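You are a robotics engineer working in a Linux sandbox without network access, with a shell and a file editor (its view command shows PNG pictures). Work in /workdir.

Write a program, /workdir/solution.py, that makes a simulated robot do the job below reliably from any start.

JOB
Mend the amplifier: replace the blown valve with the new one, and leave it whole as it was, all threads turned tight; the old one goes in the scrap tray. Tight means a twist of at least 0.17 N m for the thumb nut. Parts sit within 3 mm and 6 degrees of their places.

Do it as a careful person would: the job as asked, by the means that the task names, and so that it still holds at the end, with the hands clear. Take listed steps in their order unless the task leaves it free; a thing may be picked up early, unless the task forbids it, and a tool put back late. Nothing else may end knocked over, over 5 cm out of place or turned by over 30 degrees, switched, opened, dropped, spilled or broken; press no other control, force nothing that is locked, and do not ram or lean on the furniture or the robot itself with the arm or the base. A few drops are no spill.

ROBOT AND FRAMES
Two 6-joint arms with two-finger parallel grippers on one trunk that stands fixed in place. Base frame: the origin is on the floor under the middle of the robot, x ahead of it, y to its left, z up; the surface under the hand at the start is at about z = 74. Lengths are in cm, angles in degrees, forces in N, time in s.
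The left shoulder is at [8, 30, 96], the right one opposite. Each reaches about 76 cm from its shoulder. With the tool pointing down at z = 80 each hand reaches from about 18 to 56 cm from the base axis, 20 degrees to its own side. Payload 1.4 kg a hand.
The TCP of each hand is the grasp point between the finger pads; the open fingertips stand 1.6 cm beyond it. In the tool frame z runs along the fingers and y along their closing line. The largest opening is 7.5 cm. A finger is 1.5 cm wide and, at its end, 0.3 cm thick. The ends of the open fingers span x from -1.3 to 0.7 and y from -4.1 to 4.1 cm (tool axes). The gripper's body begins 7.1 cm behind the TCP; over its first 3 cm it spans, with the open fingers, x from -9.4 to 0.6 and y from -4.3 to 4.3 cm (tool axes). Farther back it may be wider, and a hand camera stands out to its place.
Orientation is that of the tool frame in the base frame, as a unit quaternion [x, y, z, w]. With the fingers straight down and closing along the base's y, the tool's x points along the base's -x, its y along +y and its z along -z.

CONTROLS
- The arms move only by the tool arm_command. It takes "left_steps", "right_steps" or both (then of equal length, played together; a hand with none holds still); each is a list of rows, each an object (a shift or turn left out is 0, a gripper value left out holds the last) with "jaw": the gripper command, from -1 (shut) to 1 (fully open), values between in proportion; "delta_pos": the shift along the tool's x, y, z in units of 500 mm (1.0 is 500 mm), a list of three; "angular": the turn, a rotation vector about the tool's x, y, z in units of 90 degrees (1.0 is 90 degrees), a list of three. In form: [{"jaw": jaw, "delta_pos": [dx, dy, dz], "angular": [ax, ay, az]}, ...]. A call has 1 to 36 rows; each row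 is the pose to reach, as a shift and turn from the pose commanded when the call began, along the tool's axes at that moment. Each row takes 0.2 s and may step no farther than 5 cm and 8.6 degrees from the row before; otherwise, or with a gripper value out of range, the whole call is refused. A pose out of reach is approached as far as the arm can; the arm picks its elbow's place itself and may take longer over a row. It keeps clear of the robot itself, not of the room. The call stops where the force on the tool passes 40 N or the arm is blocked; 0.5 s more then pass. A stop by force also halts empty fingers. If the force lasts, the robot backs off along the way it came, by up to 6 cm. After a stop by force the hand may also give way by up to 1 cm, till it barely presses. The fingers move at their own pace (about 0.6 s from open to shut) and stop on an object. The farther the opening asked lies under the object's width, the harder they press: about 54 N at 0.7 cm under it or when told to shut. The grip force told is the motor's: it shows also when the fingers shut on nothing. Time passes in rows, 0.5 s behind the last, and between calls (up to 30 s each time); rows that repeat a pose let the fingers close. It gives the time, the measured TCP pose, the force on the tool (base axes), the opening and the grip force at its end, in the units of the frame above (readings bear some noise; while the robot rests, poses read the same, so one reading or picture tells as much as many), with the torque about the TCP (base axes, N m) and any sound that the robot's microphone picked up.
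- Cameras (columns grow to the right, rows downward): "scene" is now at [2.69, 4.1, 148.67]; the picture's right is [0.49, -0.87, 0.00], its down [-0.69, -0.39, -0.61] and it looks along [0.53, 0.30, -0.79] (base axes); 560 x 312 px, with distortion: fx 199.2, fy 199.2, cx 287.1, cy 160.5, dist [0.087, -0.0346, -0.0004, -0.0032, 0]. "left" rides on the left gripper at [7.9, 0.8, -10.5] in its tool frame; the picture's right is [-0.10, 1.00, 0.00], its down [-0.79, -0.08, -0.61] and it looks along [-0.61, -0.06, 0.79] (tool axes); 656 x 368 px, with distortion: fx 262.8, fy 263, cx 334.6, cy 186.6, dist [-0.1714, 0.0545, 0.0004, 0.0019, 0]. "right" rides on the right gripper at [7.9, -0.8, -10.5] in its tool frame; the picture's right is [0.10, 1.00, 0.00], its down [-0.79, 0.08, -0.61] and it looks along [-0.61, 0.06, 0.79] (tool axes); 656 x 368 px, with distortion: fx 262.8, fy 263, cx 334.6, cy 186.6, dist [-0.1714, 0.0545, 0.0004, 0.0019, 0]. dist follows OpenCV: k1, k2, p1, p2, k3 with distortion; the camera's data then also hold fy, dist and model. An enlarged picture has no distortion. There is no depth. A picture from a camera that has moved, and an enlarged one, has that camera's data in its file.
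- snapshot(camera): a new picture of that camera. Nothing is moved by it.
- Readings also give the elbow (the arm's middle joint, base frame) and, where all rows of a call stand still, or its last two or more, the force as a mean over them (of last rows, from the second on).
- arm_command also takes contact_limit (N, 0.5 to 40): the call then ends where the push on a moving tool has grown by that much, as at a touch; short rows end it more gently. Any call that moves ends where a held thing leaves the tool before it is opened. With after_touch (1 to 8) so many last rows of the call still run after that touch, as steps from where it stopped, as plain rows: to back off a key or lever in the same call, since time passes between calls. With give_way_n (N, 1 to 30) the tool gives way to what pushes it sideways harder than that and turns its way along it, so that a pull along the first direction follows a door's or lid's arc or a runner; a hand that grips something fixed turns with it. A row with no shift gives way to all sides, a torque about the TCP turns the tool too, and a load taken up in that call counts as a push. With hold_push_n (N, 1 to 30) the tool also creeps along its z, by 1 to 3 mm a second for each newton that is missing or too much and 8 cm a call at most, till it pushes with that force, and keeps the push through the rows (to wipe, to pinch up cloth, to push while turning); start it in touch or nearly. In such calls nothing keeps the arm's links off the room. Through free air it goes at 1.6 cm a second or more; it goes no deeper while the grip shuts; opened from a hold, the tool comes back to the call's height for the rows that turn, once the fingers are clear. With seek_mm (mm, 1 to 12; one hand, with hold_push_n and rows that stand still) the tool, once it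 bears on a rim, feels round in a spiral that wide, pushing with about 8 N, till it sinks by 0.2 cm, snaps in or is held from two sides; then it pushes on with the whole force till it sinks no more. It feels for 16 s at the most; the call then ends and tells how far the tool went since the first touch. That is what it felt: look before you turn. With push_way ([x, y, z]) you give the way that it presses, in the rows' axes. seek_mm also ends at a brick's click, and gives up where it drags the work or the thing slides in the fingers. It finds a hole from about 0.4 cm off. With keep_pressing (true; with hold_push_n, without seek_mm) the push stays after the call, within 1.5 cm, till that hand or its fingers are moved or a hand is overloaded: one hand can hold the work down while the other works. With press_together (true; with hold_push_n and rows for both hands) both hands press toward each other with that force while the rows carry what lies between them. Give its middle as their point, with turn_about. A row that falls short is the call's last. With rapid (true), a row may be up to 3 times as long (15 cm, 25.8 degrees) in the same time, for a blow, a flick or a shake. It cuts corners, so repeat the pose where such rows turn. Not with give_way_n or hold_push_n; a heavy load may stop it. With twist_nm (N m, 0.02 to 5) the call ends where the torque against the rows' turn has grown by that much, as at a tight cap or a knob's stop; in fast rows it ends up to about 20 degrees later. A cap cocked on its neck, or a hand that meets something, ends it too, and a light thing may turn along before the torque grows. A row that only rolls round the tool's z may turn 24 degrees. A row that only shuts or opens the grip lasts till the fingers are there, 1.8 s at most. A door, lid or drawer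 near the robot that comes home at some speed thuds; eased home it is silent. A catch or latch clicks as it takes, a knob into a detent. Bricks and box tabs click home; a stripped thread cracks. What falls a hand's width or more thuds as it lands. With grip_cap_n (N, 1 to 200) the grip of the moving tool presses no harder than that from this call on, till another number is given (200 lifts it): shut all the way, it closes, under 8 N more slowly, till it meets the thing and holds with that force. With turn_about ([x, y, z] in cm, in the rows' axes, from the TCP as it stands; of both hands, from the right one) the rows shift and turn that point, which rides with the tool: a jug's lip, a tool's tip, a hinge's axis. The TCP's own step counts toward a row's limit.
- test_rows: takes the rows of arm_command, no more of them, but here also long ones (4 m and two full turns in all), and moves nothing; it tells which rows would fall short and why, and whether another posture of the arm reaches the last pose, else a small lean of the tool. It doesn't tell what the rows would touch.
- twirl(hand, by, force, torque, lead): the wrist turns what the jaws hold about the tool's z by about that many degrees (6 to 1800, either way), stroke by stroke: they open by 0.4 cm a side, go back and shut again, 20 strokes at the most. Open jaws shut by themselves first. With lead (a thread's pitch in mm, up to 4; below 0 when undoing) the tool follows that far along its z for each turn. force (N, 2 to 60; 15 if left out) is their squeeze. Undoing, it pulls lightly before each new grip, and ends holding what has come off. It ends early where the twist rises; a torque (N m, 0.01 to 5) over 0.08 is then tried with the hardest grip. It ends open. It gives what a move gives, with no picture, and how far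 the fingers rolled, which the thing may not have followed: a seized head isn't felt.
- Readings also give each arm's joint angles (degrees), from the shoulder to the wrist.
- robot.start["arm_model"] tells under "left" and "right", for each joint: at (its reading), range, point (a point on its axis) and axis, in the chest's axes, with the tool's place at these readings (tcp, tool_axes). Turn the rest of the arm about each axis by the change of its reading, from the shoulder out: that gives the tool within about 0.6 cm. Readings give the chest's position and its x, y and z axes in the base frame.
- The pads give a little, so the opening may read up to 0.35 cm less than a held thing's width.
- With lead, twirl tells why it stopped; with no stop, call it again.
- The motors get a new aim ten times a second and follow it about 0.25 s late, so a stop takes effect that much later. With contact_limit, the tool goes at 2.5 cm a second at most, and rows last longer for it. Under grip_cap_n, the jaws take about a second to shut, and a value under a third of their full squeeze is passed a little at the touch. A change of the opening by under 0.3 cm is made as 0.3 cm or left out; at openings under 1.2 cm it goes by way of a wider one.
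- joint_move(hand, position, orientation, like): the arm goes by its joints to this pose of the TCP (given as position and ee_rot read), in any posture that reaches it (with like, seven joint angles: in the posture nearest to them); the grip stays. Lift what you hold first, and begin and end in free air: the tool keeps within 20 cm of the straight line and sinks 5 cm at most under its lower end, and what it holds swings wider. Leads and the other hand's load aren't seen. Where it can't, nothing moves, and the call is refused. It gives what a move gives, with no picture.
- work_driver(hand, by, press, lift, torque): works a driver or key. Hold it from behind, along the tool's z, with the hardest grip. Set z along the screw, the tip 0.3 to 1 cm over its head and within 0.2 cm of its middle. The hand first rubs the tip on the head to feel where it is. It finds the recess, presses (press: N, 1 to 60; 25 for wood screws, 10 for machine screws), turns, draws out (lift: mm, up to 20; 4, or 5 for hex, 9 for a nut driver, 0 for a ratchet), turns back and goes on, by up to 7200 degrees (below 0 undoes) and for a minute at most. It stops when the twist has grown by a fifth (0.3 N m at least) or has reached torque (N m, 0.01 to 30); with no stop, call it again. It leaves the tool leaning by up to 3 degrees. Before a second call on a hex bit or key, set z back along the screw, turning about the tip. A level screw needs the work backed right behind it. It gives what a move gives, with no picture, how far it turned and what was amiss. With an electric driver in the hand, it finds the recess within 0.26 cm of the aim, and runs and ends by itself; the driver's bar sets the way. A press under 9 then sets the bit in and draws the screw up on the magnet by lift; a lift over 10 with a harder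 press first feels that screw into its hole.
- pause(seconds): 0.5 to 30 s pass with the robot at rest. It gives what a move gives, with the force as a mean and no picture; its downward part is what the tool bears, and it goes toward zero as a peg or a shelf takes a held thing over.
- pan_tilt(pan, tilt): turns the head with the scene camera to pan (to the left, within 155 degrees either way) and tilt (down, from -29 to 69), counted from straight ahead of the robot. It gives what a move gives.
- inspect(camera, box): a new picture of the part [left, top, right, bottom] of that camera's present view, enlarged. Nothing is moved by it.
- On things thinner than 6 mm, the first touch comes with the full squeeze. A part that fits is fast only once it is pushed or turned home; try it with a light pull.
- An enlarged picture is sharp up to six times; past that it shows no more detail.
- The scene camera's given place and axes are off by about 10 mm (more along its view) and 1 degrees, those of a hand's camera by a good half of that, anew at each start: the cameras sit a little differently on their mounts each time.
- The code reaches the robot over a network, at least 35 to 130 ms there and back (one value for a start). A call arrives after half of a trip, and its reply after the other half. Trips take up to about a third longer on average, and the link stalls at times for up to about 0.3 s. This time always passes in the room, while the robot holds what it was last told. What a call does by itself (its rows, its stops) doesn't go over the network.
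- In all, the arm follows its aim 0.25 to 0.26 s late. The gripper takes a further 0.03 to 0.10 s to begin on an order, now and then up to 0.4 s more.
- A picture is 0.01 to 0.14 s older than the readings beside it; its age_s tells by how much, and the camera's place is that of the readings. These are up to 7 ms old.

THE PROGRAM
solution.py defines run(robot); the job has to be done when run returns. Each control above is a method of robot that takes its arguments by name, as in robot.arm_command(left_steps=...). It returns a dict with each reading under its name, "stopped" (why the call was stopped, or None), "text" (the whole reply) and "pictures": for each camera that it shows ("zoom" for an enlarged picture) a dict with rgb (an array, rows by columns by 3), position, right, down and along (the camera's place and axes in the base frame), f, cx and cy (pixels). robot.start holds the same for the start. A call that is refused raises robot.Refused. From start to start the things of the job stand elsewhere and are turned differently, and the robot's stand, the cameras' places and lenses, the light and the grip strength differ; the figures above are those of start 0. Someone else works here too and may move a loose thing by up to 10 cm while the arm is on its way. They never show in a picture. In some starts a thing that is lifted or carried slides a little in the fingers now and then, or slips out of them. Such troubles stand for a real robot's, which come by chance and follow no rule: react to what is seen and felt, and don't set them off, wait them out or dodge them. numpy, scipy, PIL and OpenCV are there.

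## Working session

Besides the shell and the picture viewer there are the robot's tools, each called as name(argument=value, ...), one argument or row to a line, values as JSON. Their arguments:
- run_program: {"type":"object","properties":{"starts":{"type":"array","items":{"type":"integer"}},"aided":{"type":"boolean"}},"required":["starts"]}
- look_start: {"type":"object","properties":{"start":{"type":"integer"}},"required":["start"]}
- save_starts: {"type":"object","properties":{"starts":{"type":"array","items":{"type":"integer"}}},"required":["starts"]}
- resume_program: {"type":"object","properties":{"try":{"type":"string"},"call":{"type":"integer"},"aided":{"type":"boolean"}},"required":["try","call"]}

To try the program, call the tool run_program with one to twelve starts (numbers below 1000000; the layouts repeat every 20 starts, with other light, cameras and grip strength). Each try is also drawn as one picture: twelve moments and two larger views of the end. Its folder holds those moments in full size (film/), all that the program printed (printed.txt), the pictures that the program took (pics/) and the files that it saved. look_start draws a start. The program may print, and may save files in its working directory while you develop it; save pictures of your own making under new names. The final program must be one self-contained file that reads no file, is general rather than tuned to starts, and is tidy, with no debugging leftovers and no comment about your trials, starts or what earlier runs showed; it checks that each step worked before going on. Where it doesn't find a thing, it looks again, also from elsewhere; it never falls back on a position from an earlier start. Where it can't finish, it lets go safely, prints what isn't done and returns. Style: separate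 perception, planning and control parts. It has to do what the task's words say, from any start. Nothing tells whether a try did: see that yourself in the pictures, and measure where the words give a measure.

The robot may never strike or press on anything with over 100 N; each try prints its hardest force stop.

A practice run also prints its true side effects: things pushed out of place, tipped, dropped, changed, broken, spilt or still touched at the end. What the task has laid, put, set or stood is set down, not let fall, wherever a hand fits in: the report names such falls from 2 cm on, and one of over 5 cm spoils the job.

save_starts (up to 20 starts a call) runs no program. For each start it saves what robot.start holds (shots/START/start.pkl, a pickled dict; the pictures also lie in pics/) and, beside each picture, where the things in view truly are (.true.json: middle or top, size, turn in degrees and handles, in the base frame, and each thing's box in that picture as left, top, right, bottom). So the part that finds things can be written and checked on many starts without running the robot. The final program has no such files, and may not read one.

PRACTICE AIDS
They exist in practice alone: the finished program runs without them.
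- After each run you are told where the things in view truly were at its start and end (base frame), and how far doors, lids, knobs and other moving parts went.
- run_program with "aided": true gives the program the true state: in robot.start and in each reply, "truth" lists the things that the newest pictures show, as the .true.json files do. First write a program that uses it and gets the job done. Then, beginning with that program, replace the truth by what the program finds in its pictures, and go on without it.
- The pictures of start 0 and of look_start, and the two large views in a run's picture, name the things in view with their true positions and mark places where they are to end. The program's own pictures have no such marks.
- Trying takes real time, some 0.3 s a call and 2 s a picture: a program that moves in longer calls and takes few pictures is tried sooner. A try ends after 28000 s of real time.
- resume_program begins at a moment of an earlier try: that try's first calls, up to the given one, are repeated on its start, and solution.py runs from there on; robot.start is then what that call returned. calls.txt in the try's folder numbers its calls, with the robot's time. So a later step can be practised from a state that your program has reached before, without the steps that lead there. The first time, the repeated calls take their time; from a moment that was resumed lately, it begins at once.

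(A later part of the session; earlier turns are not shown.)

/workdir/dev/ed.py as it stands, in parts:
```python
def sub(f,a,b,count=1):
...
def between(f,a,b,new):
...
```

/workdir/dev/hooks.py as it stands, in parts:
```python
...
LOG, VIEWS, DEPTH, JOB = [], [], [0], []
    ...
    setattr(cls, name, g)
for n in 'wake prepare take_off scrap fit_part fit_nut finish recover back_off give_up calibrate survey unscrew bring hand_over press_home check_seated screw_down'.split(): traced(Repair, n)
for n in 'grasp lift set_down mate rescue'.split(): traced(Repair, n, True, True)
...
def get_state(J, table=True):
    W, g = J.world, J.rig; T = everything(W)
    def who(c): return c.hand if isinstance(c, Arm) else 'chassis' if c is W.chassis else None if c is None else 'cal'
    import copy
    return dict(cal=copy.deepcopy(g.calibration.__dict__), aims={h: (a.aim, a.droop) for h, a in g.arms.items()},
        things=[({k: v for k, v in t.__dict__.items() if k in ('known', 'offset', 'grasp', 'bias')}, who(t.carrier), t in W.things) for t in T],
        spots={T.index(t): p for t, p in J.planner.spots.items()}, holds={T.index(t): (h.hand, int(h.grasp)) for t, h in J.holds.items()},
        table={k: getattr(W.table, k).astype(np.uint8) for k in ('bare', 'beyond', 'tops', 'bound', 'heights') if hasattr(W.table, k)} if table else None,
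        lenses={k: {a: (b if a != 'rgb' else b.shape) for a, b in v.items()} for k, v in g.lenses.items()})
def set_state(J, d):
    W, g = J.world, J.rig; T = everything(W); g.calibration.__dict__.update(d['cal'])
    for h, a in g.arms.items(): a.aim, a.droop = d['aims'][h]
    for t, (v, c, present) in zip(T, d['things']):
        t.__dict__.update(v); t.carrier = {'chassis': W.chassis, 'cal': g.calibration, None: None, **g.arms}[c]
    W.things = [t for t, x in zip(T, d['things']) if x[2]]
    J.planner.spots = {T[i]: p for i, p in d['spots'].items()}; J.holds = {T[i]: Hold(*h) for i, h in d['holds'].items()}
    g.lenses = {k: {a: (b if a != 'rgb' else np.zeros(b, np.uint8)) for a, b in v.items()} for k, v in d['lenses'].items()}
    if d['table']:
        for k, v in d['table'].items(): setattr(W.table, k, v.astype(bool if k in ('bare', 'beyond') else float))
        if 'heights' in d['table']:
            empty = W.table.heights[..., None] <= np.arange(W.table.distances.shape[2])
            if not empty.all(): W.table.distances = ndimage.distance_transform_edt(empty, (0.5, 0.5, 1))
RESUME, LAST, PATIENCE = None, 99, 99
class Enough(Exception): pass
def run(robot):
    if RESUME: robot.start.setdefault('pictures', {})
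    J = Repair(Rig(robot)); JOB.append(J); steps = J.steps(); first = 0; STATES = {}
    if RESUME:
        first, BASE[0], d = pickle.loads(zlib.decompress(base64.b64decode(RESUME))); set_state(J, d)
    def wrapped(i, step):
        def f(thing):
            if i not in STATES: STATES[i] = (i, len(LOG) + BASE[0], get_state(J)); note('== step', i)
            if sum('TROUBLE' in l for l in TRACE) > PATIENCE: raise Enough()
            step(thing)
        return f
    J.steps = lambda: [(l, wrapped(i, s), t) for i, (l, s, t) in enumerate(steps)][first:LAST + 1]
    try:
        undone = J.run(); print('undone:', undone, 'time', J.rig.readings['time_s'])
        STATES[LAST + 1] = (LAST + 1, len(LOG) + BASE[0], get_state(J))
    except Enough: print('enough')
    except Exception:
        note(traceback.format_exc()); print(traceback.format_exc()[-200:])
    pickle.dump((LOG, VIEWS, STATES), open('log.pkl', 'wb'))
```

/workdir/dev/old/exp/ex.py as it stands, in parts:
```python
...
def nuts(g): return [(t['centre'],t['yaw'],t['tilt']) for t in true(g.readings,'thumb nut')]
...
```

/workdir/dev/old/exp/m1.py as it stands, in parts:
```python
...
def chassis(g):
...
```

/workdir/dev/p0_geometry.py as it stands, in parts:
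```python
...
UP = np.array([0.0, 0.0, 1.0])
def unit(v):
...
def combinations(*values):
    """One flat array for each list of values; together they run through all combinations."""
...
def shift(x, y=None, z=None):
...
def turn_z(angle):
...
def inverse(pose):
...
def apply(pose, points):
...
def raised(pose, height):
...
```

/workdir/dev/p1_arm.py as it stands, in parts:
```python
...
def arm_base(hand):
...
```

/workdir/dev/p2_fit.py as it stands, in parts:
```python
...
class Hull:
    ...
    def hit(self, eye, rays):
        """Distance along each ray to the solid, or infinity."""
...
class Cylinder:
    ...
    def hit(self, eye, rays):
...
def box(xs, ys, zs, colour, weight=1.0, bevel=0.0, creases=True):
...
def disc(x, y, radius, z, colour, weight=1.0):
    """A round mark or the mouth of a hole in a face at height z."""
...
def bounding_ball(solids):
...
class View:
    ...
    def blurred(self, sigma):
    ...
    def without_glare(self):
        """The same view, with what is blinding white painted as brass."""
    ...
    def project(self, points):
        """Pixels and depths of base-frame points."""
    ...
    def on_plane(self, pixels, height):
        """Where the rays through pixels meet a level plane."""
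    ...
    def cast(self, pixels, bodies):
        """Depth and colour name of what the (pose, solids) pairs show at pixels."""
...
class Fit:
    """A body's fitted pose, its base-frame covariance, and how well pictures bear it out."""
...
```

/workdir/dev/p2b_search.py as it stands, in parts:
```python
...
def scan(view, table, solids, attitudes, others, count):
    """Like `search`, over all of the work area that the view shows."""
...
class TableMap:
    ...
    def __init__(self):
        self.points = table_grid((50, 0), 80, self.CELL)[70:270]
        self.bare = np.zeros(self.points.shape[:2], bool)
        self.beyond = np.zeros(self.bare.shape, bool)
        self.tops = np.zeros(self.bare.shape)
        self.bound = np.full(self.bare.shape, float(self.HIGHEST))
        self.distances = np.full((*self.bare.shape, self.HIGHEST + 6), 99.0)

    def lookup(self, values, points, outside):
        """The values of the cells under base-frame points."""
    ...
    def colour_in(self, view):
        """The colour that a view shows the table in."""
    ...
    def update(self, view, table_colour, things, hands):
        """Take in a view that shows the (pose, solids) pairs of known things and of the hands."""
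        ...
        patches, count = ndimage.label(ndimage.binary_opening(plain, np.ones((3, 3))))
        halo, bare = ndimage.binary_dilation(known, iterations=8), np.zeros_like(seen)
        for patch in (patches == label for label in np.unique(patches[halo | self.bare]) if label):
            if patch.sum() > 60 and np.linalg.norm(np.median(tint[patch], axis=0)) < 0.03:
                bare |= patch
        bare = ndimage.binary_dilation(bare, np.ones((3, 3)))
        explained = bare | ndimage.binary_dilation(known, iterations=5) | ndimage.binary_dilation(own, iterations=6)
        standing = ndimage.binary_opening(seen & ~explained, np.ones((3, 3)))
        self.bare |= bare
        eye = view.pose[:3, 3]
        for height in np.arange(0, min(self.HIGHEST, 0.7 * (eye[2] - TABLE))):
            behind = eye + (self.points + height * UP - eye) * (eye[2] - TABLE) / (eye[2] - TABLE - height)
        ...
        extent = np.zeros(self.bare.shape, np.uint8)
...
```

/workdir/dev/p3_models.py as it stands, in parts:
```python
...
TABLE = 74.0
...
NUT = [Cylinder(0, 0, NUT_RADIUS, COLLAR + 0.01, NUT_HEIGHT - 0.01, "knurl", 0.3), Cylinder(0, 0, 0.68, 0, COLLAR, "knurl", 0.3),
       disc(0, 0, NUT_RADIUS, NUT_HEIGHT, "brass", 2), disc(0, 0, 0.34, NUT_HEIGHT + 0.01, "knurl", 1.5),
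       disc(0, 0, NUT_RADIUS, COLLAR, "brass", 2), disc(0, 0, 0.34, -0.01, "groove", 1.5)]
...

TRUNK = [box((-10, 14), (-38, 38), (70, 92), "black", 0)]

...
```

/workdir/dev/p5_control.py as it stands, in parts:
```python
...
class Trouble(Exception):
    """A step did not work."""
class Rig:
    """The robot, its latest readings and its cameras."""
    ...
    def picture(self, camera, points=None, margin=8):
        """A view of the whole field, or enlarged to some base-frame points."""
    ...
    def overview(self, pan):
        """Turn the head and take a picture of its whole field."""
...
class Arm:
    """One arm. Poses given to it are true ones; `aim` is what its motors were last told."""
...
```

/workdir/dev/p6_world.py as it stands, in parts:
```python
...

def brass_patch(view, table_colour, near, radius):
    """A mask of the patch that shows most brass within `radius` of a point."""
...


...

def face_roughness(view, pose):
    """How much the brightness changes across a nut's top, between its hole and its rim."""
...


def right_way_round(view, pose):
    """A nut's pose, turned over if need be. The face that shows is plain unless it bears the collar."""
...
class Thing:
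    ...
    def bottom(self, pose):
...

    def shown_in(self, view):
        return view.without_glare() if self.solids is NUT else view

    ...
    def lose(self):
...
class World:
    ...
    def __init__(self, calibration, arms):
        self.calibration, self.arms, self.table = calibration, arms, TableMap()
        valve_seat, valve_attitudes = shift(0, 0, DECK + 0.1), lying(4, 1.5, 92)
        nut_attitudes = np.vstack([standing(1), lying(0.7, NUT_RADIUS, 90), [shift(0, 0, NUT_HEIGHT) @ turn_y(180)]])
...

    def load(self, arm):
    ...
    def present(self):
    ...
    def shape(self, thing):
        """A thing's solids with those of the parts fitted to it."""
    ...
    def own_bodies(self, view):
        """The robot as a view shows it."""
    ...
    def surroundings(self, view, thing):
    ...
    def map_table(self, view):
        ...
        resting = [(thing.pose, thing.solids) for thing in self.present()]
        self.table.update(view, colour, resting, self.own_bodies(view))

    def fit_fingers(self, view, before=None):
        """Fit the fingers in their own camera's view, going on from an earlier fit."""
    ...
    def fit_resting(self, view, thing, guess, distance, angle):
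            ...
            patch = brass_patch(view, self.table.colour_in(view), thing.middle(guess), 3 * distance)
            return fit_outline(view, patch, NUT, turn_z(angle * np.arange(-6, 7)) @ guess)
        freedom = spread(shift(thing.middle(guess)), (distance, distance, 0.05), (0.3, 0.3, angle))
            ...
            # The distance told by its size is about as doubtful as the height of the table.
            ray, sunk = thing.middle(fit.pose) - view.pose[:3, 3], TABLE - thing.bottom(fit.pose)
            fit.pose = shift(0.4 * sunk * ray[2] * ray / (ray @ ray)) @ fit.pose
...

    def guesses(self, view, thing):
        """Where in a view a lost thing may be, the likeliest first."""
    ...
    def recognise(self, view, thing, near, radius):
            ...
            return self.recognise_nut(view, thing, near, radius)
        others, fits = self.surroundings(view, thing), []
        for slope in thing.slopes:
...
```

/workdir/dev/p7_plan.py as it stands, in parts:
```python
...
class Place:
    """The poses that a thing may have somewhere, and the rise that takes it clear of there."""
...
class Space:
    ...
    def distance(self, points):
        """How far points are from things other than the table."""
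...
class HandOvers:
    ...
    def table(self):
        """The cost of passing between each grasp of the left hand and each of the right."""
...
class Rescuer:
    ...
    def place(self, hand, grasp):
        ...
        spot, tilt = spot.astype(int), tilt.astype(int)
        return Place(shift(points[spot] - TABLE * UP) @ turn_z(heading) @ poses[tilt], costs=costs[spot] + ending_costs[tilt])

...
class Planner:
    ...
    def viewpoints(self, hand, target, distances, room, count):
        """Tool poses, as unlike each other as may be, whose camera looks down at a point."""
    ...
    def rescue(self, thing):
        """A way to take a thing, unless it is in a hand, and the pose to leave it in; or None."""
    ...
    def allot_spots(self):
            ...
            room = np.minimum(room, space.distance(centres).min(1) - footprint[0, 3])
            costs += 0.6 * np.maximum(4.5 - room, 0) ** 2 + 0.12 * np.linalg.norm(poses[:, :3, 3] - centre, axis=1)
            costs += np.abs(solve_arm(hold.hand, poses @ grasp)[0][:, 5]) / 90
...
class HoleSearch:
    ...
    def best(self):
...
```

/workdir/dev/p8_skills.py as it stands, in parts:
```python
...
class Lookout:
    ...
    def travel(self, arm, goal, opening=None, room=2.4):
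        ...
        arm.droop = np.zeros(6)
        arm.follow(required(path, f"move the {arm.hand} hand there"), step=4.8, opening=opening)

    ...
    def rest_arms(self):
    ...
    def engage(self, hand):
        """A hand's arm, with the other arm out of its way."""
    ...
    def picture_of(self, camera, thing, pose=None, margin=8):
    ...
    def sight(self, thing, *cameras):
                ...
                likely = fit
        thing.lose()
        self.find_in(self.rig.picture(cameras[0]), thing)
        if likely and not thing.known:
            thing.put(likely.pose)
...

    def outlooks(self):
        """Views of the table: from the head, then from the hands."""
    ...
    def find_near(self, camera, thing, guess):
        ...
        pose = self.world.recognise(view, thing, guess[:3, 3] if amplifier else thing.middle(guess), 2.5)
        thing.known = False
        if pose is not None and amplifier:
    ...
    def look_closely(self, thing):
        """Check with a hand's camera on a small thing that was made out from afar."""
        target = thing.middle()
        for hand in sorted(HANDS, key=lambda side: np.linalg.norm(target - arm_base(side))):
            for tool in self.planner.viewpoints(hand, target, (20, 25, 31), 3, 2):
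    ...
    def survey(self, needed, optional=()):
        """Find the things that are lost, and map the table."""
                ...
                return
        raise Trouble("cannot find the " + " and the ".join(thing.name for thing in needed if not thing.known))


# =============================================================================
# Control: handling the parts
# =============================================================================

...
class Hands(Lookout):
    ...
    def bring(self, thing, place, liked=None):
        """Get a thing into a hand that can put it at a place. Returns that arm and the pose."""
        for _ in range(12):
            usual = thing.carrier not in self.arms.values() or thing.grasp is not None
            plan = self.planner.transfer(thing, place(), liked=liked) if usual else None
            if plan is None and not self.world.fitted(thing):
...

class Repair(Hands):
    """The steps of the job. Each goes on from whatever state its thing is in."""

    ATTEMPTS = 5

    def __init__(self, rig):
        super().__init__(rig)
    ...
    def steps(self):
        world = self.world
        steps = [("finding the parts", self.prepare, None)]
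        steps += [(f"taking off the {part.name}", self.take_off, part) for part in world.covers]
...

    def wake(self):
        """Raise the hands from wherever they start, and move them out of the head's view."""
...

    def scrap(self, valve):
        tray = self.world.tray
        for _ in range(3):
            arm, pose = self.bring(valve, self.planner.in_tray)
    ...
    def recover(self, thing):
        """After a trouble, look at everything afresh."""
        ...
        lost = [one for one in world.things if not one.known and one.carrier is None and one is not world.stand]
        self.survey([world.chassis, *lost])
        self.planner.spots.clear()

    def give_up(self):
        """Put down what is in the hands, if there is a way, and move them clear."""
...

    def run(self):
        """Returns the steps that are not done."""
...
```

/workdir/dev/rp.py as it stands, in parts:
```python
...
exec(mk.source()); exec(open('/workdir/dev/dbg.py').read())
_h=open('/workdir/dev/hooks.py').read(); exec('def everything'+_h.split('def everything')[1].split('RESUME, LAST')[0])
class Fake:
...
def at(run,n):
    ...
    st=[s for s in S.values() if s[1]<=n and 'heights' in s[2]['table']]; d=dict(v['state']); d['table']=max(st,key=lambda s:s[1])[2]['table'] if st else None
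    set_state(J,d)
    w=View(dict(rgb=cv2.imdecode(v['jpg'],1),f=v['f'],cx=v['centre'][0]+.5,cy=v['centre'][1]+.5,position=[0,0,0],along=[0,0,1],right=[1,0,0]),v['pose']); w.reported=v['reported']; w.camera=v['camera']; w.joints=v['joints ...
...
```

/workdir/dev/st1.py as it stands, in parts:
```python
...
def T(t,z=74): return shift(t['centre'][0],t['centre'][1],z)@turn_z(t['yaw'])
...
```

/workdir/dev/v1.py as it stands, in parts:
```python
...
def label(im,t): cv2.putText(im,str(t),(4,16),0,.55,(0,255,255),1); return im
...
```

View /workdir/runs/026_start31/film.png

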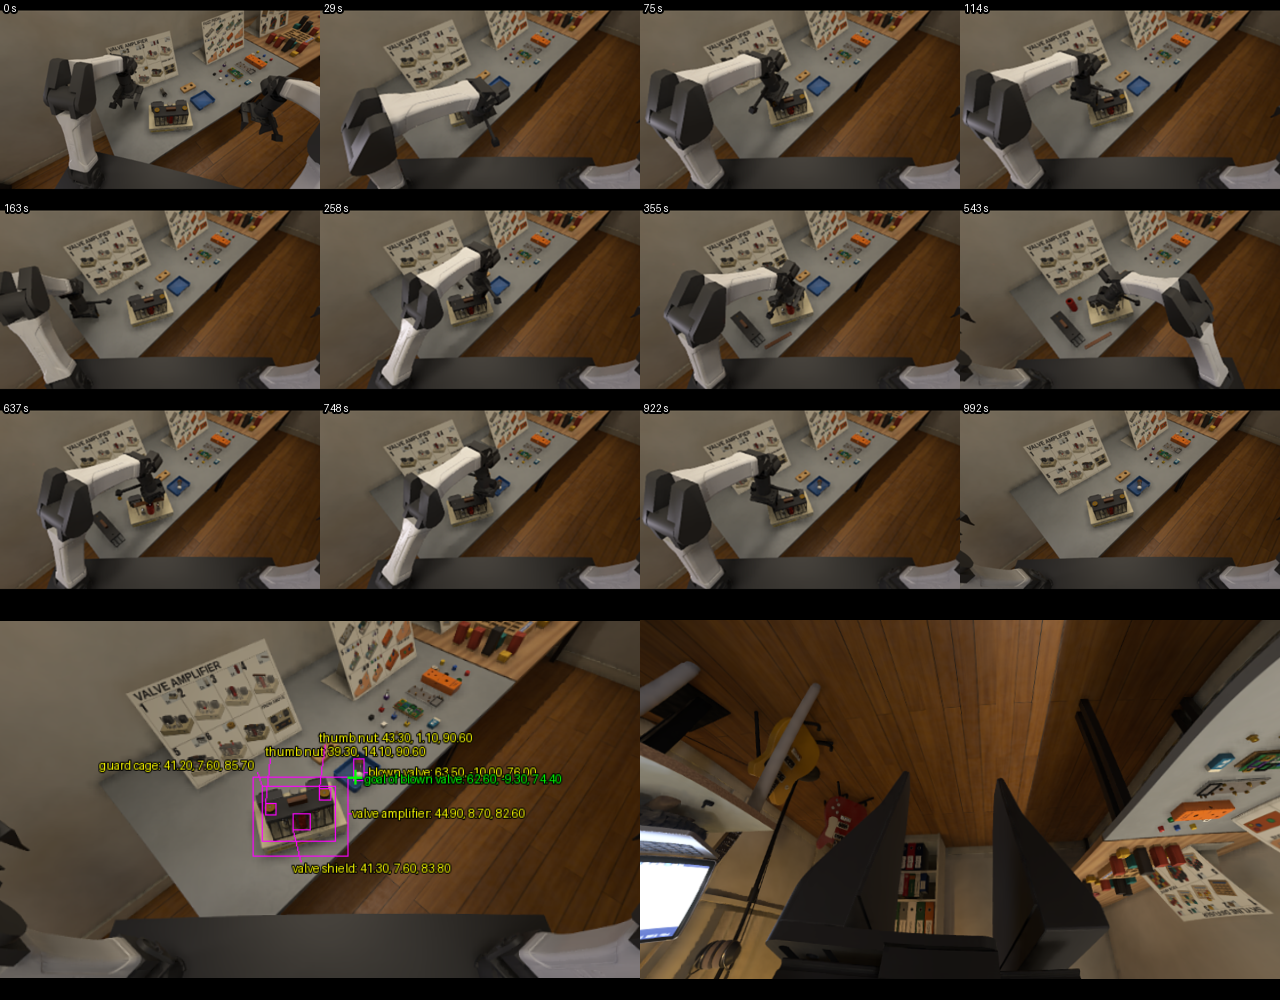

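```bash
cd /workdir/dev; grep -n "COLOURS = " -A8 p2_fit.py; sed -n '/^class View/,/^@dataclass/p' p2_fit.py | head -120; cat pl1.py; cat ed.py
```

```text
7:COLOURS = {
8-    "black": (34, 32, 30), "slate": (55, 54, 54), "cream": (160, 148, 116),
9-    "brass": (135, 97, 27), "brown": (76, 48, 34), "red": (70, 16, 11),
10-    "steel": (132, 126, 117), "china": (175, 168, 155), "wood": (169, 130, 81),
11-    "blue": (46, 74, 120), "glass": (76, 71, 64), "table": (130, 128, 125),
12-    "knurl": (112, 80, 24), "groove": (58, 50, 42), "maroon": (42, 9, 7),
13-}
14-
15-
class View:
    """A picture without distortion and the pose that its camera is believed to have."""

    def __init__(self, picture, pose=None):
        self.rgb = np.asarray(picture["rgb"], np.float32)
        self.f = float(picture["f"])
        self.centre = np.array([picture["cx"], picture["cy"]], float) - 0.5
        self.size = np.array(self.rgb.shape[1::-1])
        self.reported = camera_pose(picture)
        self.pose = self.reported if pose is None else pose
        self.table_colour, self._blurred = None, {}

    def blurred(self, sigma):
        if sigma not in self._blurred:
            self._blurred[sigma] = cv2.GaussianBlur(self.rgb, (0, 0), sigma)
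        return self._blurred[sigma]

    def without_glare(self):
        """The same view, with what is blinding white painted as brass."""
        dulled = copy.copy(self)
        glare = np.clip((self.rgb[..., 1:2] - 185) / 30, 0, 1) * np.clip((self.rgb[..., :1] - 215) / 25, 0, 1)
        dulled.rgb, dulled._blurred = self.rgb + glare * (1.3 * np.float32(COLOURS["brass"]) - self.rgb), {}
        return dulled

    def project(self, points):
        """Pixels and depths of base-frame points."""
        local = apply(inverse(self.pose), points)
        depth = local[..., 2]
        return self.centre + self.f * local[..., :2] / np.maximum(depth, 0.1)[..., None], depth

    def rays(self, pixels):
        """Base-frame directions through pixels, each of depth 1."""
        flat = (np.asarray(pixels, float) - self.centre) / self.f
        return np.concatenate([flat, np.ones_like(flat[..., :1])], -1) @ self.pose[:3, :3].T

    def on_plane(self, pixels, height):
        """Where the rays through pixels meet a level plane."""
        rays, eye = self.rays(pixels), self.pose[:3, 3]
        return eye + rays * ((height - eye[2]) / np.minimum(rays[..., 2:], -1e-3))

    def contains(self, pixels, margin=0):
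        return ((pixels >= margin) & (pixels <= self.size - 1 - margin)).all(-1)

    def colours(self, pixels, sigma=0.7):
        """Colours at a two-dimensional array of pixels."""
        pixels = pixels.astype(np.float32)
        return cv2.remap(self.blurred(sigma), pixels[..., 0], pixels[..., 1], cv2.INTER_LINEAR,
                         borderMode=cv2.BORDER_REPLICATE)

    def outline(self, pose, solids):
        """A mask of the pixels that a body covers."""
        mask = np.zeros(self.rgb.shape[:2], np.uint8)
        for solid in solids:
            pixels = np.rint(self.project(apply(pose, solid.corners))[0]).astype(np.int32)
            cv2.fillConvexPoly(mask, cv2.convexHull(pixels), 1)
        return mask > 0

    def cast(self, pixels, bodies):
        """Depth and colour name of what the (pose, solids) pairs show at pixels."""
        rays = self.rays(pixels)
        depth, names = np.full(len(rays), np.inf), np.full(len(rays), "table", dtype=object)
        for pose, solids in bodies:
            eye, local = apply(inverse(pose), self.pose[:3, 3]), rays @ pose[:3, :3]
            middle, radius = bounding_ball(solids)
            near = np.flatnonzero(np.linalg.norm(np.cross(unit(local), middle - eye), axis=1) < radius)
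            for solid in solids if len(near) else ():
                distance = solid.hit(eye, local[near])
                nearer = distance < depth[near]
                depth[near[nearer]], names[near[nearer]] = distance[nearer], solid.colour
        return depth, names


class Edges:
    """The edges that a body should show in a view, and those found near them."""

    PEAKS = 4

    def __init__(self, view, pose, solids, others, spacing):
        self.view = view
        eye = apply(inverse(pose), view.pose[:3, 3])
        points, tangents, weights = [np.zeros((0, 3))], [np.zeros((0, 3))], [np.zeros(0)]
        owners, creases = [], [np.zeros(0, bool)]
        for solid in solids:
            step = spacing * np.linalg.norm(solid.corners.mean(0) - eye) / view.f
            for p, t, crease in solid.outline(eye, step) if solid.weight else ():
                points.append(p)
                tangents.append(t)
                creases.append(crease)
                weights.append(solid.weight * np.where(crease, 0.4, 1.0))
                owners += [solid] * len(p)
        points, tangents, weights, creases = map(np.concatenate, (points, tangents, weights, creases))
        pixels, depth = view.project(apply(pose, points))
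        along = view.project(apply(pose, points + 0.01 * tangents))[0] - pixels
        normals = unit(along[:, ::-1] * [1, -1])
        keep = np.flatnonzero((depth > 2) & view.contains(pixels, 3))
        bodies = [(pose, solids)] + list(others)
        sides = [view.cast(pixels[keep] + s * 1.3 * normals[keep], bodies) for s in (-1, 1)]
        (depth0, names0), (depth1, names1) = sides
        slack = 0.15 + 5 * depth[keep] / view.f
        seen = view.cast(pixels[keep], bodies)[0] > depth[keep] - 0.04 - 0.15 * slack
        own = np.array([owners[i].colour for i in keep], dtype=object)
        seen &= ((names0 == own) | (depth0 > depth[keep] - slack))
        seen &= ((names1 == own) | (depth1 > depth[keep] - slack))
        seen &= (names0 == own) | (names1 == own)
        flush = np.maximum(depth0, depth1) < depth[keep] + slack
        seen &= (names0 != names1) | creases[keep] | ~flush
        keep = keep[seen]
        before, after = (np.array([COLOURS[n] for n in names[seen]], float).reshape(-1, 3)
                         for names in (names0, names1))
        self.points, self.pixels, self.normals = points[keep], pixels[keep], normals[keep]
        self.owners = [owners[i] for i in keep]
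        self.own_side = np.where((names1 == own)[seen], 1, -1)
        self.own_warmth = warmth(np.where(self.own_side[:, None] > 0, after, before))
        self.signed = np.abs(np.log(after / before)).max(1, initial=0) > 0.8
        self.contrast = unit(after - before)
        hue = after / after.mean(1, keepdims=True) - before / before.mean(1, keepdims=True)
        self.hue = unit(hue) * (np.linalg.norm(hue, axis=1, keepdims=True) > 0.4)
        self.weights = weights[keep] * np.where((after == before).all(1) & ~creases[keep], 0.5, 1.0)
        to_camera = inverse(view.pose) @ pose
        local = apply(to_camera, self.points)
exec(open('st3.py').read().split("\nif __name__")[0])
for f in ('p4_calib','p6_world','p7_plan'): exec(open(f+'.py').read())
class FakeArm:
    def __init__(s,h): s.hand=h; s.pose=Planner.rest_pose(h); s.opening=7.5
    true_joints=property(lambda s: solve_arm(s.hand,s.pose)[0])
def make(s):
    c=Calibration(); W=World(c,{h:FakeArm(h) for h in HANDS}); B=bodies(s); W.table,w=tmap(s)
    c.place_amplifier(B[0][0]); W.chassis.known=True; W.tray.put(B[1][0]); P=B[2][0]
    W.new_valve.put(shift(*apply(P,(0,0,4))[:2],75.5)@turn_z(bearing(P[:3,2]))@turn_y(92)@shift(0,0,-4))
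    if len(B)>3: W.stand.put(B[3][0])
    return W,Planner(W),w
def vg(h):
    G=VALVE_HANDLING.grasps[h.grasp]; return '%s(%.1f,%d)'%(h.hand[0],apply(G,PINCH)[2],round(np.degrees(np.arctan2(G[0,2],-G[2,2]))))
def show(p): return 'NONE' if p is None else '>'.join(map(vg,p.holds))+' %.1f'%p.cost
if __name__=='__main__':
  keep=None; ims=[]
  for s in range(21,41):
    W,P,w=make(s); t=time.time()
    if keep: P.__dict__.update(keep)
    else: P.passing; keep=dict(hand_overs=P.hand_overs,passing=P.passing); print('tables %.1f'%(time.time()-t))
    t=time.time(); o=P.transfer(W.old_valve,P.in_tray(),W.covers); n=P.transfer(W.new_valve,P.socket(),W.covers+[W.old_valve]); t1=time.time()
    st=[P.strokes(x) for x in W.nuts]; t2=time.time(); P.allot_spots()
    print(s,'old',show(o),'| new',show(n),'|',[x and (x[0].hand[0],10+5*x[0].grasp,int(x[2]-x[1])) for x in st],len(P.spots),'%.1f %.1f %.1f'%(t1-t,t2-t1,time.time()-t2))
    im=draw(W.table,w,s)
    for part,pose in P.spots.items():
        q=apply(pose,corners_of(part.bulk)); q=np.c_[(80-q[:,1])*3,(105-q[:,0])*3].astype(np.int32); cv2.fillConvexPoly(im,cv2.convexHull(q),{'guard cage':(0,0,0),'valve shield':(255,0,255),'keeper bar':(255,255,255),'thumb nut':(0,255,255)}[part.name])
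    ims.append(im[60:290,60:420].copy()); label(ims[-1],s)
  sheet(ims,4)
def sub(f,a,b,count=1):
    s=open('/workdir/dev/'+f).read()
    assert s.count(a)>=1,(f,'missing',a[:70])
    assert count==0 or s.count(a)==count,(f,s.count(a),a[:70])
    open('/workdir/dev/'+f,'w').write(s.replace(a,b))
def between(f,a,b,new):
    s=open('/workdir/dev/'+f).read(); assert s.count(a)==1,(f,s.count(a),a); i=s.index(a); j=s.index(b,i+1) if b else len(s)
    open('/workdir/dev/'+f,'w').write(s[:i]+new+s[j:])
```

```bash
cd /workdir/dev; mkdir -p old/0700; cp p*.py hooks.py old/0700/; cat > e1.py <<'EOF'
from ed import *
sub('p3_models.py','TRUNK = [box((-10, 14), (-38, 38), (70, 92), "black", 0)]','TRUNK = [box((-10, 16.3), (-38, 38), (70, 92), "black", 0)]')
sub('p2b_search.py','''        self.beyond = np.zeros(self.bare.shape, bool)
''','''        self.beyond = np.zeros(self.bare.shape, bool)
        self.explained = np.zeros(self.bare.shape, bool)
''')
sub('p2b_search.py','''        self.bare |= bare
''','''        self.bare |= bare
        self.explained |= explained
''')
between('p6_world.py','def brass_patch','def face_roughness','''def brassiness(view, table_colour):
    rgb = view.without_glare().blurred(1.0) / table_colour
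    return (rgb[..., 1] - rgb[..., 2]) / (rgb[..., 1] + rgb[..., 2] + 0.1)


def brass_patch(view, table_colour, near, radius):
    """A mask of the patch that shows most brass within `radius` of a point."""
    brass = ndimage.binary_opening(brassiness(view, table_colour) > 0.17, iterations=2)
    patches = ndimage.label(ndimage.binary_fill_holes(brass))[0]
    around = view.outline(shift(near), [disc(0, 0, radius, 0, "brass")])
    return patches == 1 + np.bincount(patches[around], minlength=2)[1:].argmax()


def fit_outline(view, patch, solids, poses, loyalty=0.0):
    """Slide a body level onto a patch, from whichever of some poses covers it best.

    The first pose is kept unless another has more support by `loyalty`.
    """
    def middle(mask):
        moments = cv2.moments(mask.astype(np.uint8))
        return view.on_plane(np.array([moments["m10"], moments["m01"]]) / max(moments["m00"], 1), height)

    height = apply(poses[0], bounding_ball(solids)[0])[2]
    fits, goal = [], middle(patch)
    for pose in poses if patch.any() else ():
        pose = shift(*(goal - pose[:3, 3])[:2], 0) @ pose
        pose = shift(goal - middle(view.outline(pose, solids))) @ pose
        outline = view.outline(pose, solids)
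        overlap = (outline & patch).sum() / (outline | patch).sum()
        fits.append(Fit(pose, support=overlap ** 2, amount=np.sqrt(patch.sum())))
    return max(fits, key=lambda fit: fit.support + loyalty * (fit is fits[0]), default=Fit(poses[0]))


''')
sub('p6_world.py','''    def shown_in(self, view):''','''    def floor(self, pose):
        """The height of what bears it."""
        return self.bottom(pose) if self.bottom(pose) > TABLE + 1.5 else TABLE

    def stands_on_table(self):
        return self.known and self.pose[2, 2] > 0.9 and self.floor(self.pose) == TABLE

    def shown_in(self, view):''')
sub('p6_world.py','''        valve_seat, valve_attitudes''','''        self.uncluttered = self.table.explained
        valve_seat, valve_attitudes''')
sub('p6_world.py','''        self.table.update(view, colour, resting, self.own_bodies(view))
''','''        self.table.update(view, colour, resting, self.own_bodies(view))
        self.uncluttered = self.uncluttered | self.table.explained
''')
sub('p6_world.py','''            return fit_outline(view, patch, NUT, turn_z(angle * np.arange(-6, 7)) @ guess)''',
'''            return fit_outline(view, patch, NUT, turn_z(angle * np.r_[0:7, -6:0]) @ guess, loyalty=0.03)''')
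sub('p6_world.py','''view.pose[:3, 3], TABLE - thing.bottom(fit.pose)''','''view.pose[:3, 3], thing.floor(guess) - thing.bottom(fit.pose)''')
between('p6_world.py','    def guesses(self','        others, fits =','''    def resting_points(self, view, pixel):
        """Where the middle of a nut that shows at a pixel can be: over the table, or on top of something."""
        points = [view.on_plane(pixel, TABLE + 0.7)]
        for thing in self.present():
            for solid in thing.bulk:
                point = view.on_plane(pixel, apply(thing.pose, solid.corners)[:, 2].max() + 0.7)
                if solid.distance(apply(inverse(thing.pose), [point - 0.7 * UP]))[0] < 0.2:
                    points.append(point)
        return [point for point in points if self.table.lookup(self.uncluttered, point, False)]

    def nut_guesses(self, view, nut):
        """Places where a view shows a bit of brass that belongs to nothing else."""
        brass = brassiness(view, self.table.colour_in(view)) > 0.26
        stats, pixels = cv2.connectedComponentsWithStats(brass.astype(np.uint8))[2:]
        pixels, sizes = pixels[1:], np.sqrt(stats[1:, cv2.CC_STAT_AREA]) / view.f
        hidden_from, found = view.cast(pixels, self.surroundings(view, nut))[0], []
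        for pixel, size, limit in zip(pixels[sizes > 0.005], sizes[sizes > 0.005], hidden_from[sizes > 0.005]):
            for point in self.resting_points(view, pixel):
                depth = view.project(point)[1]
                if depth < limit and 0.6 < size * depth < 3.4:
                    doubt = 0.1 * np.linalg.norm(point - nut.middle()) + abs(size * depth - 2)
                    found.append((doubt, shift(point - 0.7 * UP)))
        return [pose for _, pose in sorted(found, key=lambda hit: hit[0])[:4]]

    def guesses(self, view, thing):
        """Where in a view a lost thing may be, the likeliest first."""
        if thing in self.nuts:
            return self.nut_guesses(view, thing)
        found = scan(view, self.table, self.shape(thing), thing.attitudes, self.surroundings(view, thing), 4)
        if thing is not self.chassis and thing.offset is not None:
            found.sort(key=lambda hit: 0.003 * np.linalg.norm(thing.middle(hit[1]) - thing.middle()) - hit[0])
        return [pose for score, pose in found if score > 0.1]

    def recognise_nut(self, view, nut, guess, radius):
        patch, floor = brass_patch(view, self.table.colour_in(view), nut.middle(guess), radius), nut.floor(guess)
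        fit = fit_outline(view, patch, NUT, raised(np.concatenate([nut.attitudes, turn_z(7.5) @ nut.attitudes]), floor))
        if fit.support < 0.52:
            return None
        pose = right_way_round(view, fit.pose)
        return fit_outline(view, patch, NUT, [raised(pose, floor - nut.bottom(pose))]).pose

    def recognise(self, view, thing, guess, radius):
        """The pose of a thing that a view shows within `radius` of a guess, if it does."""
        if thing in self.nuts:
            return self.recognise_nut(view, thing, guess, radius)
        near = guess[:3, 3] if thing is self.chassis else thing.middle(guess)
''')
sub('p7_plan.py','''        return Place(shift(points[spot] - TABLE * UP) @ turn_z(heading) @ poses[tilt], costs=costs[spot] + ending_costs[tilt])''',
'''        poses = shift(points[spot] - TABLE * UP) @ turn_z(heading) @ poses[tilt]
        # What is still to be stood up is best left with its top toward the arm.
        away = (poses[:, :2, 2] * unit((points[spot] - arm_base(hand))[:, :2])).sum(1) * (len(self.thing.slopes) > 1)
        return Place(poses, costs=costs[spot] + ending_costs[tilt] + 6 * away)''')
sub('p7_plan.py','''            costs += 0.6 * np.maximum(4.5 - room, 0) ** 2 + 0.12 * np.linalg.norm(poses[:, :3, 3] - centre, axis=1)''',
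'''            way = np.linalg.norm(poses[:, :3, 3] - (world.chassis.pose @ part.seat)[:3, 3], axis=1)
            costs += 0.6 * np.maximum(4.5 - room, 0) ** 2 + 0.15 * way''')
sub('p8_skills.py','''step=4.8, opening=opening)''','''step=2.4 if self.world.load(arm) else 4.8,
                   opening=opening)''')
between('p8_skills.py','    def outlooks(self)','        thing.known = False','''    def nearest_free_arms(self, target):
        arms = [arm for arm in self.arms.values() if self.world.load(arm) is None]
        return sorted(arms, key=lambda arm: np.linalg.norm(target - arm_base(arm.hand)))

    def hand_views(self, target, distances, room, count):
        """Bring a camera to some places from which it sees a point. Yields its hand at each."""
        places = ((arm, tool) for arm in self.nearest_free_arms(target)
                  for tool in self.planner.viewpoints(arm.hand, target, distances, room, min(count, 2)))
        for arm, tool in itertools.islice(places, count):
            self.travel(self.engage(arm.hand), tool, Arm.OPEN, room=room - 0.8)
            yield arm.hand

    def outlooks(self):
        """Views of the table: from the head, then from the hands, around the amplifier first."""
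        yield self.rig.overview(0.0)
        self.rest_arms()
        for pan in (25.0, -25.0):
            yield self.rig.overview(pan)
        if self.world.chassis.known:
            around = apply(self.world.chassis.pose, [(0, 14, 0), (-15, 4, 0), (15, 4, 0)])
            for target in [*around, *np.column_stack(combinations((40, 65), (0, 25, -25), TABLE))]:
                for hand in self.hand_views(target, (32, 38, 45), 5, 1):
                    yield self.rig.picture(hand)

    def find_near(self, camera, thing, guess):
        """Find out whether, and how, a thing lies near a pose."""
        view, amplifier = self.picture_of(camera, thing, guess, margin=14), thing is self.world.chassis
        pose = self.world.recognise(view, thing, guess, 2.5)
''')
between('p8_skills.py','        target = thing.middle()\n        for hand in sorted','        thing.lose()\n\n    def find_in','''        for hand in self.hand_views(thing.middle(), (20, 25, 31), 3.2, 3):
            self.find_near(hand, thing, thing.pose)
            if thing.known:
                return
''')
sub('p8_skills.py','''        raise Trouble("cannot find the " + " and the ".join(thing.name for thing in needed if not thing.known))
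''','''        raise Trouble("cannot find the " + " and the ".join(thing.name for thing in needed if not thing.known))

    def locate(self, thing):
        if thing.carrier is None and not thing.known:
            self.survey([self.world.chassis, thing])
''')
sub('p8_skills.py','''        for _ in range(12):
            usual =''','''        for _ in range(12):
            self.locate(thing)
            usual =''')
sub('p8_skills.py','''class Repair(Hands):
    """The steps of the job. Each goes on from whatever state its thing is in."""

    ATTEMPTS = 5

''','''@dataclass
class Step:
    """An action on a thing. The job goes on after a step that is not vital has failed."""

    label: str
    action: object
    thing: Thing = None
    vital: bool = True


class Repair(Hands):
    """The steps of the job. Each goes on from whatever state its thing is in."""

''')
between('p8_skills.py','''        steps = [("finding''','    def wake','''        yield Step("finding the parts", self.prepare)
        for part in world.covers:
            yield Step(f"taking off the {part.name}", self.take_off, part)
            yield Step(f"picking up the {part.name}", self.stand_up, part, vital=False)
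        for nut in world.nuts:
            yield Step("picking up the thumb nut", self.stand_up, nut, vital=False)
        yield Step("scrapping the blown valve", self.scrap, world.old_valve)
        for part in (world.new_valve, world.shield, world.bar, world.cage):
            yield Step(f"fitting the {part.name}", self.fit_part, part)
        for nut in sorted(world.nuts[::-1], key=lambda one: not one.known):
            yield Step("tightening a thumb nut", self.fit_nut, nut)
        yield Step("checking the amplifier", self.finish)

''')
sub('p8_skills.py','''    def scrap(self, valve):
        tray = self.world.tray
''','''    def stand_up(self, part):
        """See to it that a part that may have fallen stands upright on the table."""
        for _ in range(7):
            self.locate(part)
            if part.carrier is None and part.stands_on_table():
                return
            self.rescue(part)
        raise Trouble(f"the {part.name} does not stand up")

    def scrap(self, valve):
        tray = self.world.tray
        self.locate(tray)
''')
sub('p8_skills.py','''        self.survey([world.chassis, *lost])
''','''        self.survey([world.chassis], lost)
''')
between('p8_skills.py','''    def run(self):''','''def run(robot)''','''    def attempt(self, step):
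        for count in range(6 if step.vital else 3):
            try:
                if count:
                    self.recover(step.thing)
                step.action(step.thing)
                return True
            except Trouble as trouble:
                print(f"While {step.label}: {trouble}.")
        self.give_up()
        return False

    def run(self):
        """Returns the labels of the steps that are not done."""
        steps = self.steps()
        for step in steps:
            if not self.attempt(step) and step.vital:
                return [one.label for one in (step, *steps) if one.vital]
        return []


''')
sub('hooks.py','''J = Repair(Rig(robot)); JOB.append(J); steps = J.steps(); first = 0''','''J = Repair(Rig(robot)); JOB.append(J); first = 0''')
between('hooks.py','    J.steps = lambda','    try:\n        undone','''    def numbered(steps=J.steps()):
        i = -1
        for s in steps:
            i += s.vital
            if first <= i <= LAST: yield Step(s.label, wrapped(i, s.action), s.thing, s.vital)
    J.steps = numbered
''')
sub('hooks.py',"""        spots={T.index""","""        uncluttered=W.uncluttered.copy() if table else None, spots={T.index""")
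sub('hooks.py',"""    if d['table']:
""","""    if d.get('uncluttered') is not None: W.uncluttered = d['uncluttered']
    if d['table']:
""")
sub('hooks.py',"'wake prepare take_off scrap","'wake prepare take_off stand_up scrap")
sub('rp.py',"    set_state(J,d)","    d['uncluttered']=max(st,key=lambda s:s[1])[2].get('uncluttered') if st else None\n    set_state(J,d)")
EOF
python3 e1.py && ./mk.py final && cat st3.py | head -20; OMP_NUM_THREADS=1 timeout 570 python3 pl1.py
```

```text
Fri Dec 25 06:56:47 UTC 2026
exec(open('st1.py').read().split("\nif __name__")[0])
S=pickle.load(open('survey.pkl','rb')); VAL=valve_solids('black'); LY=turn_z(np.arange(0,360,15))@shift(0,0,1.5)@turn_y(92)@shift(0,0,-4)
def bodies(s):
    d=things(s); B=[(S[s]['amp'],FULL),(T(d['scrap tray']),TRAY),(S[s]['valve'],VAL)]
    if 'valve stand' in d: B.append((T(d['valve stand']),STAND))
    return B
def tmap(s,hand=False):
    L,V=survey(s); M=TableMap(); w=mkview(V[2]); w.pose=S[s]['C']@w.pose; M.update(w,M.colour_in(w),bodies(s),[(np.eye(4),TRUNK)]); return M,w
def draw(M,w,t):
    im=(255*(w.colours(w.project(M.points)[0])/255)**.7)[...,::-1]
    im[M.bare]=im[M.bare]*.7+[0,70,0]; h=M.heights>0; im[h]=im[h]*.4+np.outer(np.clip(.3+M.heights[h]/30,0,1),[0,0,150])
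    return label(np.ascontiguousarray(cv2.resize(im[::-1,::-1].clip(0,255).astype(np.uint8),None,fx=1.5,fy=1.5,interpolation=0)),t)
if __name__=='__main__':
  ims=[]
  for s in range(21,41):
    t=time.time(); M,w=tmap(s); ims.append(draw(M,w,s))
  print(time.time()-t); sheet(ims,4)
tables 1.8
21 old l(5.5,-15) 16.7 | new NONE | [('l', 10, 210), ('l', 10, 205)] 5 1.6 0.1 2.5
22 old l(5.5,30) 11.0 | new r(4.1,75) 31.9 | [('l', 10, 220), ('l', 10, 220)] 5 1.4 0.1 3.5
23 old r(5.5,30) 7.9 | new r(2.1,120)>l(5.5,15) 22.6 | [('l', 10, 210), ('l', 10, 220)] 5 1.8 0.1 2.8
24 old r(5.5,30) 10.0 | new r(2.1,-75)>l(5.5,45) 22.0 | [('r', 30, 105), ('r', 10, 215)] 5 1.6 0.1 2.2
25 old r(5.5,-30) 16.6 | new NONE | [('l', 10, 215), ('l', 10, 205)] 5 1.5 0.1 3.3
26 old l(5.5,30) 9.1 | new r(2.1,105)>l(5.5,15) 14.5 | [('l', 10, 215), ('l', 10, 215)] 5 2.0 0.1 2.0
27 old l(5.5,15)>r(2.1,-75) 15.5 | new r(2.1,-60)>l(5.5,45) 27.9 | [('l', 10, 215), ('l', 25, 115)] 5 1.1 0.1 2.6
28 old l(5.5,30) 12.1 | new l(5.5,-45)>r(2.1,-75)>l(5.5,15) 30.3 | [('l', 10, 215), ('l', 10, 215)] 5 1.1 0.1 1.8
29 old l(5.5,-15) 19.7 | new l(5.5,-45) 21.3 | [('l', 10, 215), ('l', 15, 140)] 5 1.9 0.1 2.9
30 old r(5.5,-30) 7.5 | new r(5.5,-45) 11.0 | [('r', 10, 185), ('r', 10, 215)] 5 1.0 0.1 2.2
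31 old l(5.5,-15) 17.9 | new NONE | [('l', 10, 215), ('l', 15, 150)] 5 2.1 0.1 4.1
32 old l(5.5,15)>r(2.1,150) 24.2 | new r(5.5,75) 22.4 | [('l', 10, 215), ('l', 10, 180)] 5 1.0 0.1 2.5
33 old l(5.5,30) 9.6 | new r(2.1,-75)>l(5.5,15) 16.6 | [('l', 10, 215), ('l', 10, 220)] 5 1.7 0.1 2.6
34 old r(5.5,30) 10.1 | new r(5.5,-45) 21.1 | [('l', 10, 210), ('l', 10, 180)] 4 2.2 0.1 2.1
35 old r(5.5,30) 7.8 | new r(2.1,-60) 19.8 | [('r', 20, 120), ('r', 10, 215)] 5 1.1 0.1 2.9
36 old l(5.5,30) 14.0 | new r(2.1,135)>l(5.5,15) 16.7 | [('l', 10, 215), ('l', 10, 215)] 5 1.4 0.1 1.8
37 old l(5.5,-15) 11.7 | new r(2.1,105)>l(5.5,15) 15.0 | [('l', 10, 215), ('l', 15, 150)] 5 1.6 0.1 3.2
38 old l(5.5,-15) 12.4 | new NONE | [('l', 10, 215), ('l', 15, 145)] 5 1.9 0.1 2.7
39 old r(5.5,30) 14.3 | new r(5.5,-45)>l(2.1,150)>r(5.5,30) 35.6 | [('l', 10, 220), ('l', 10, 180)] 4 1.9 0.1 2.2
40 old l(5.5,15)>r(2.1,105) 15.2 | new NONE | [('l', 10, 215), ('l', 10, 195)] 5 2.2 0.1 3.1
```

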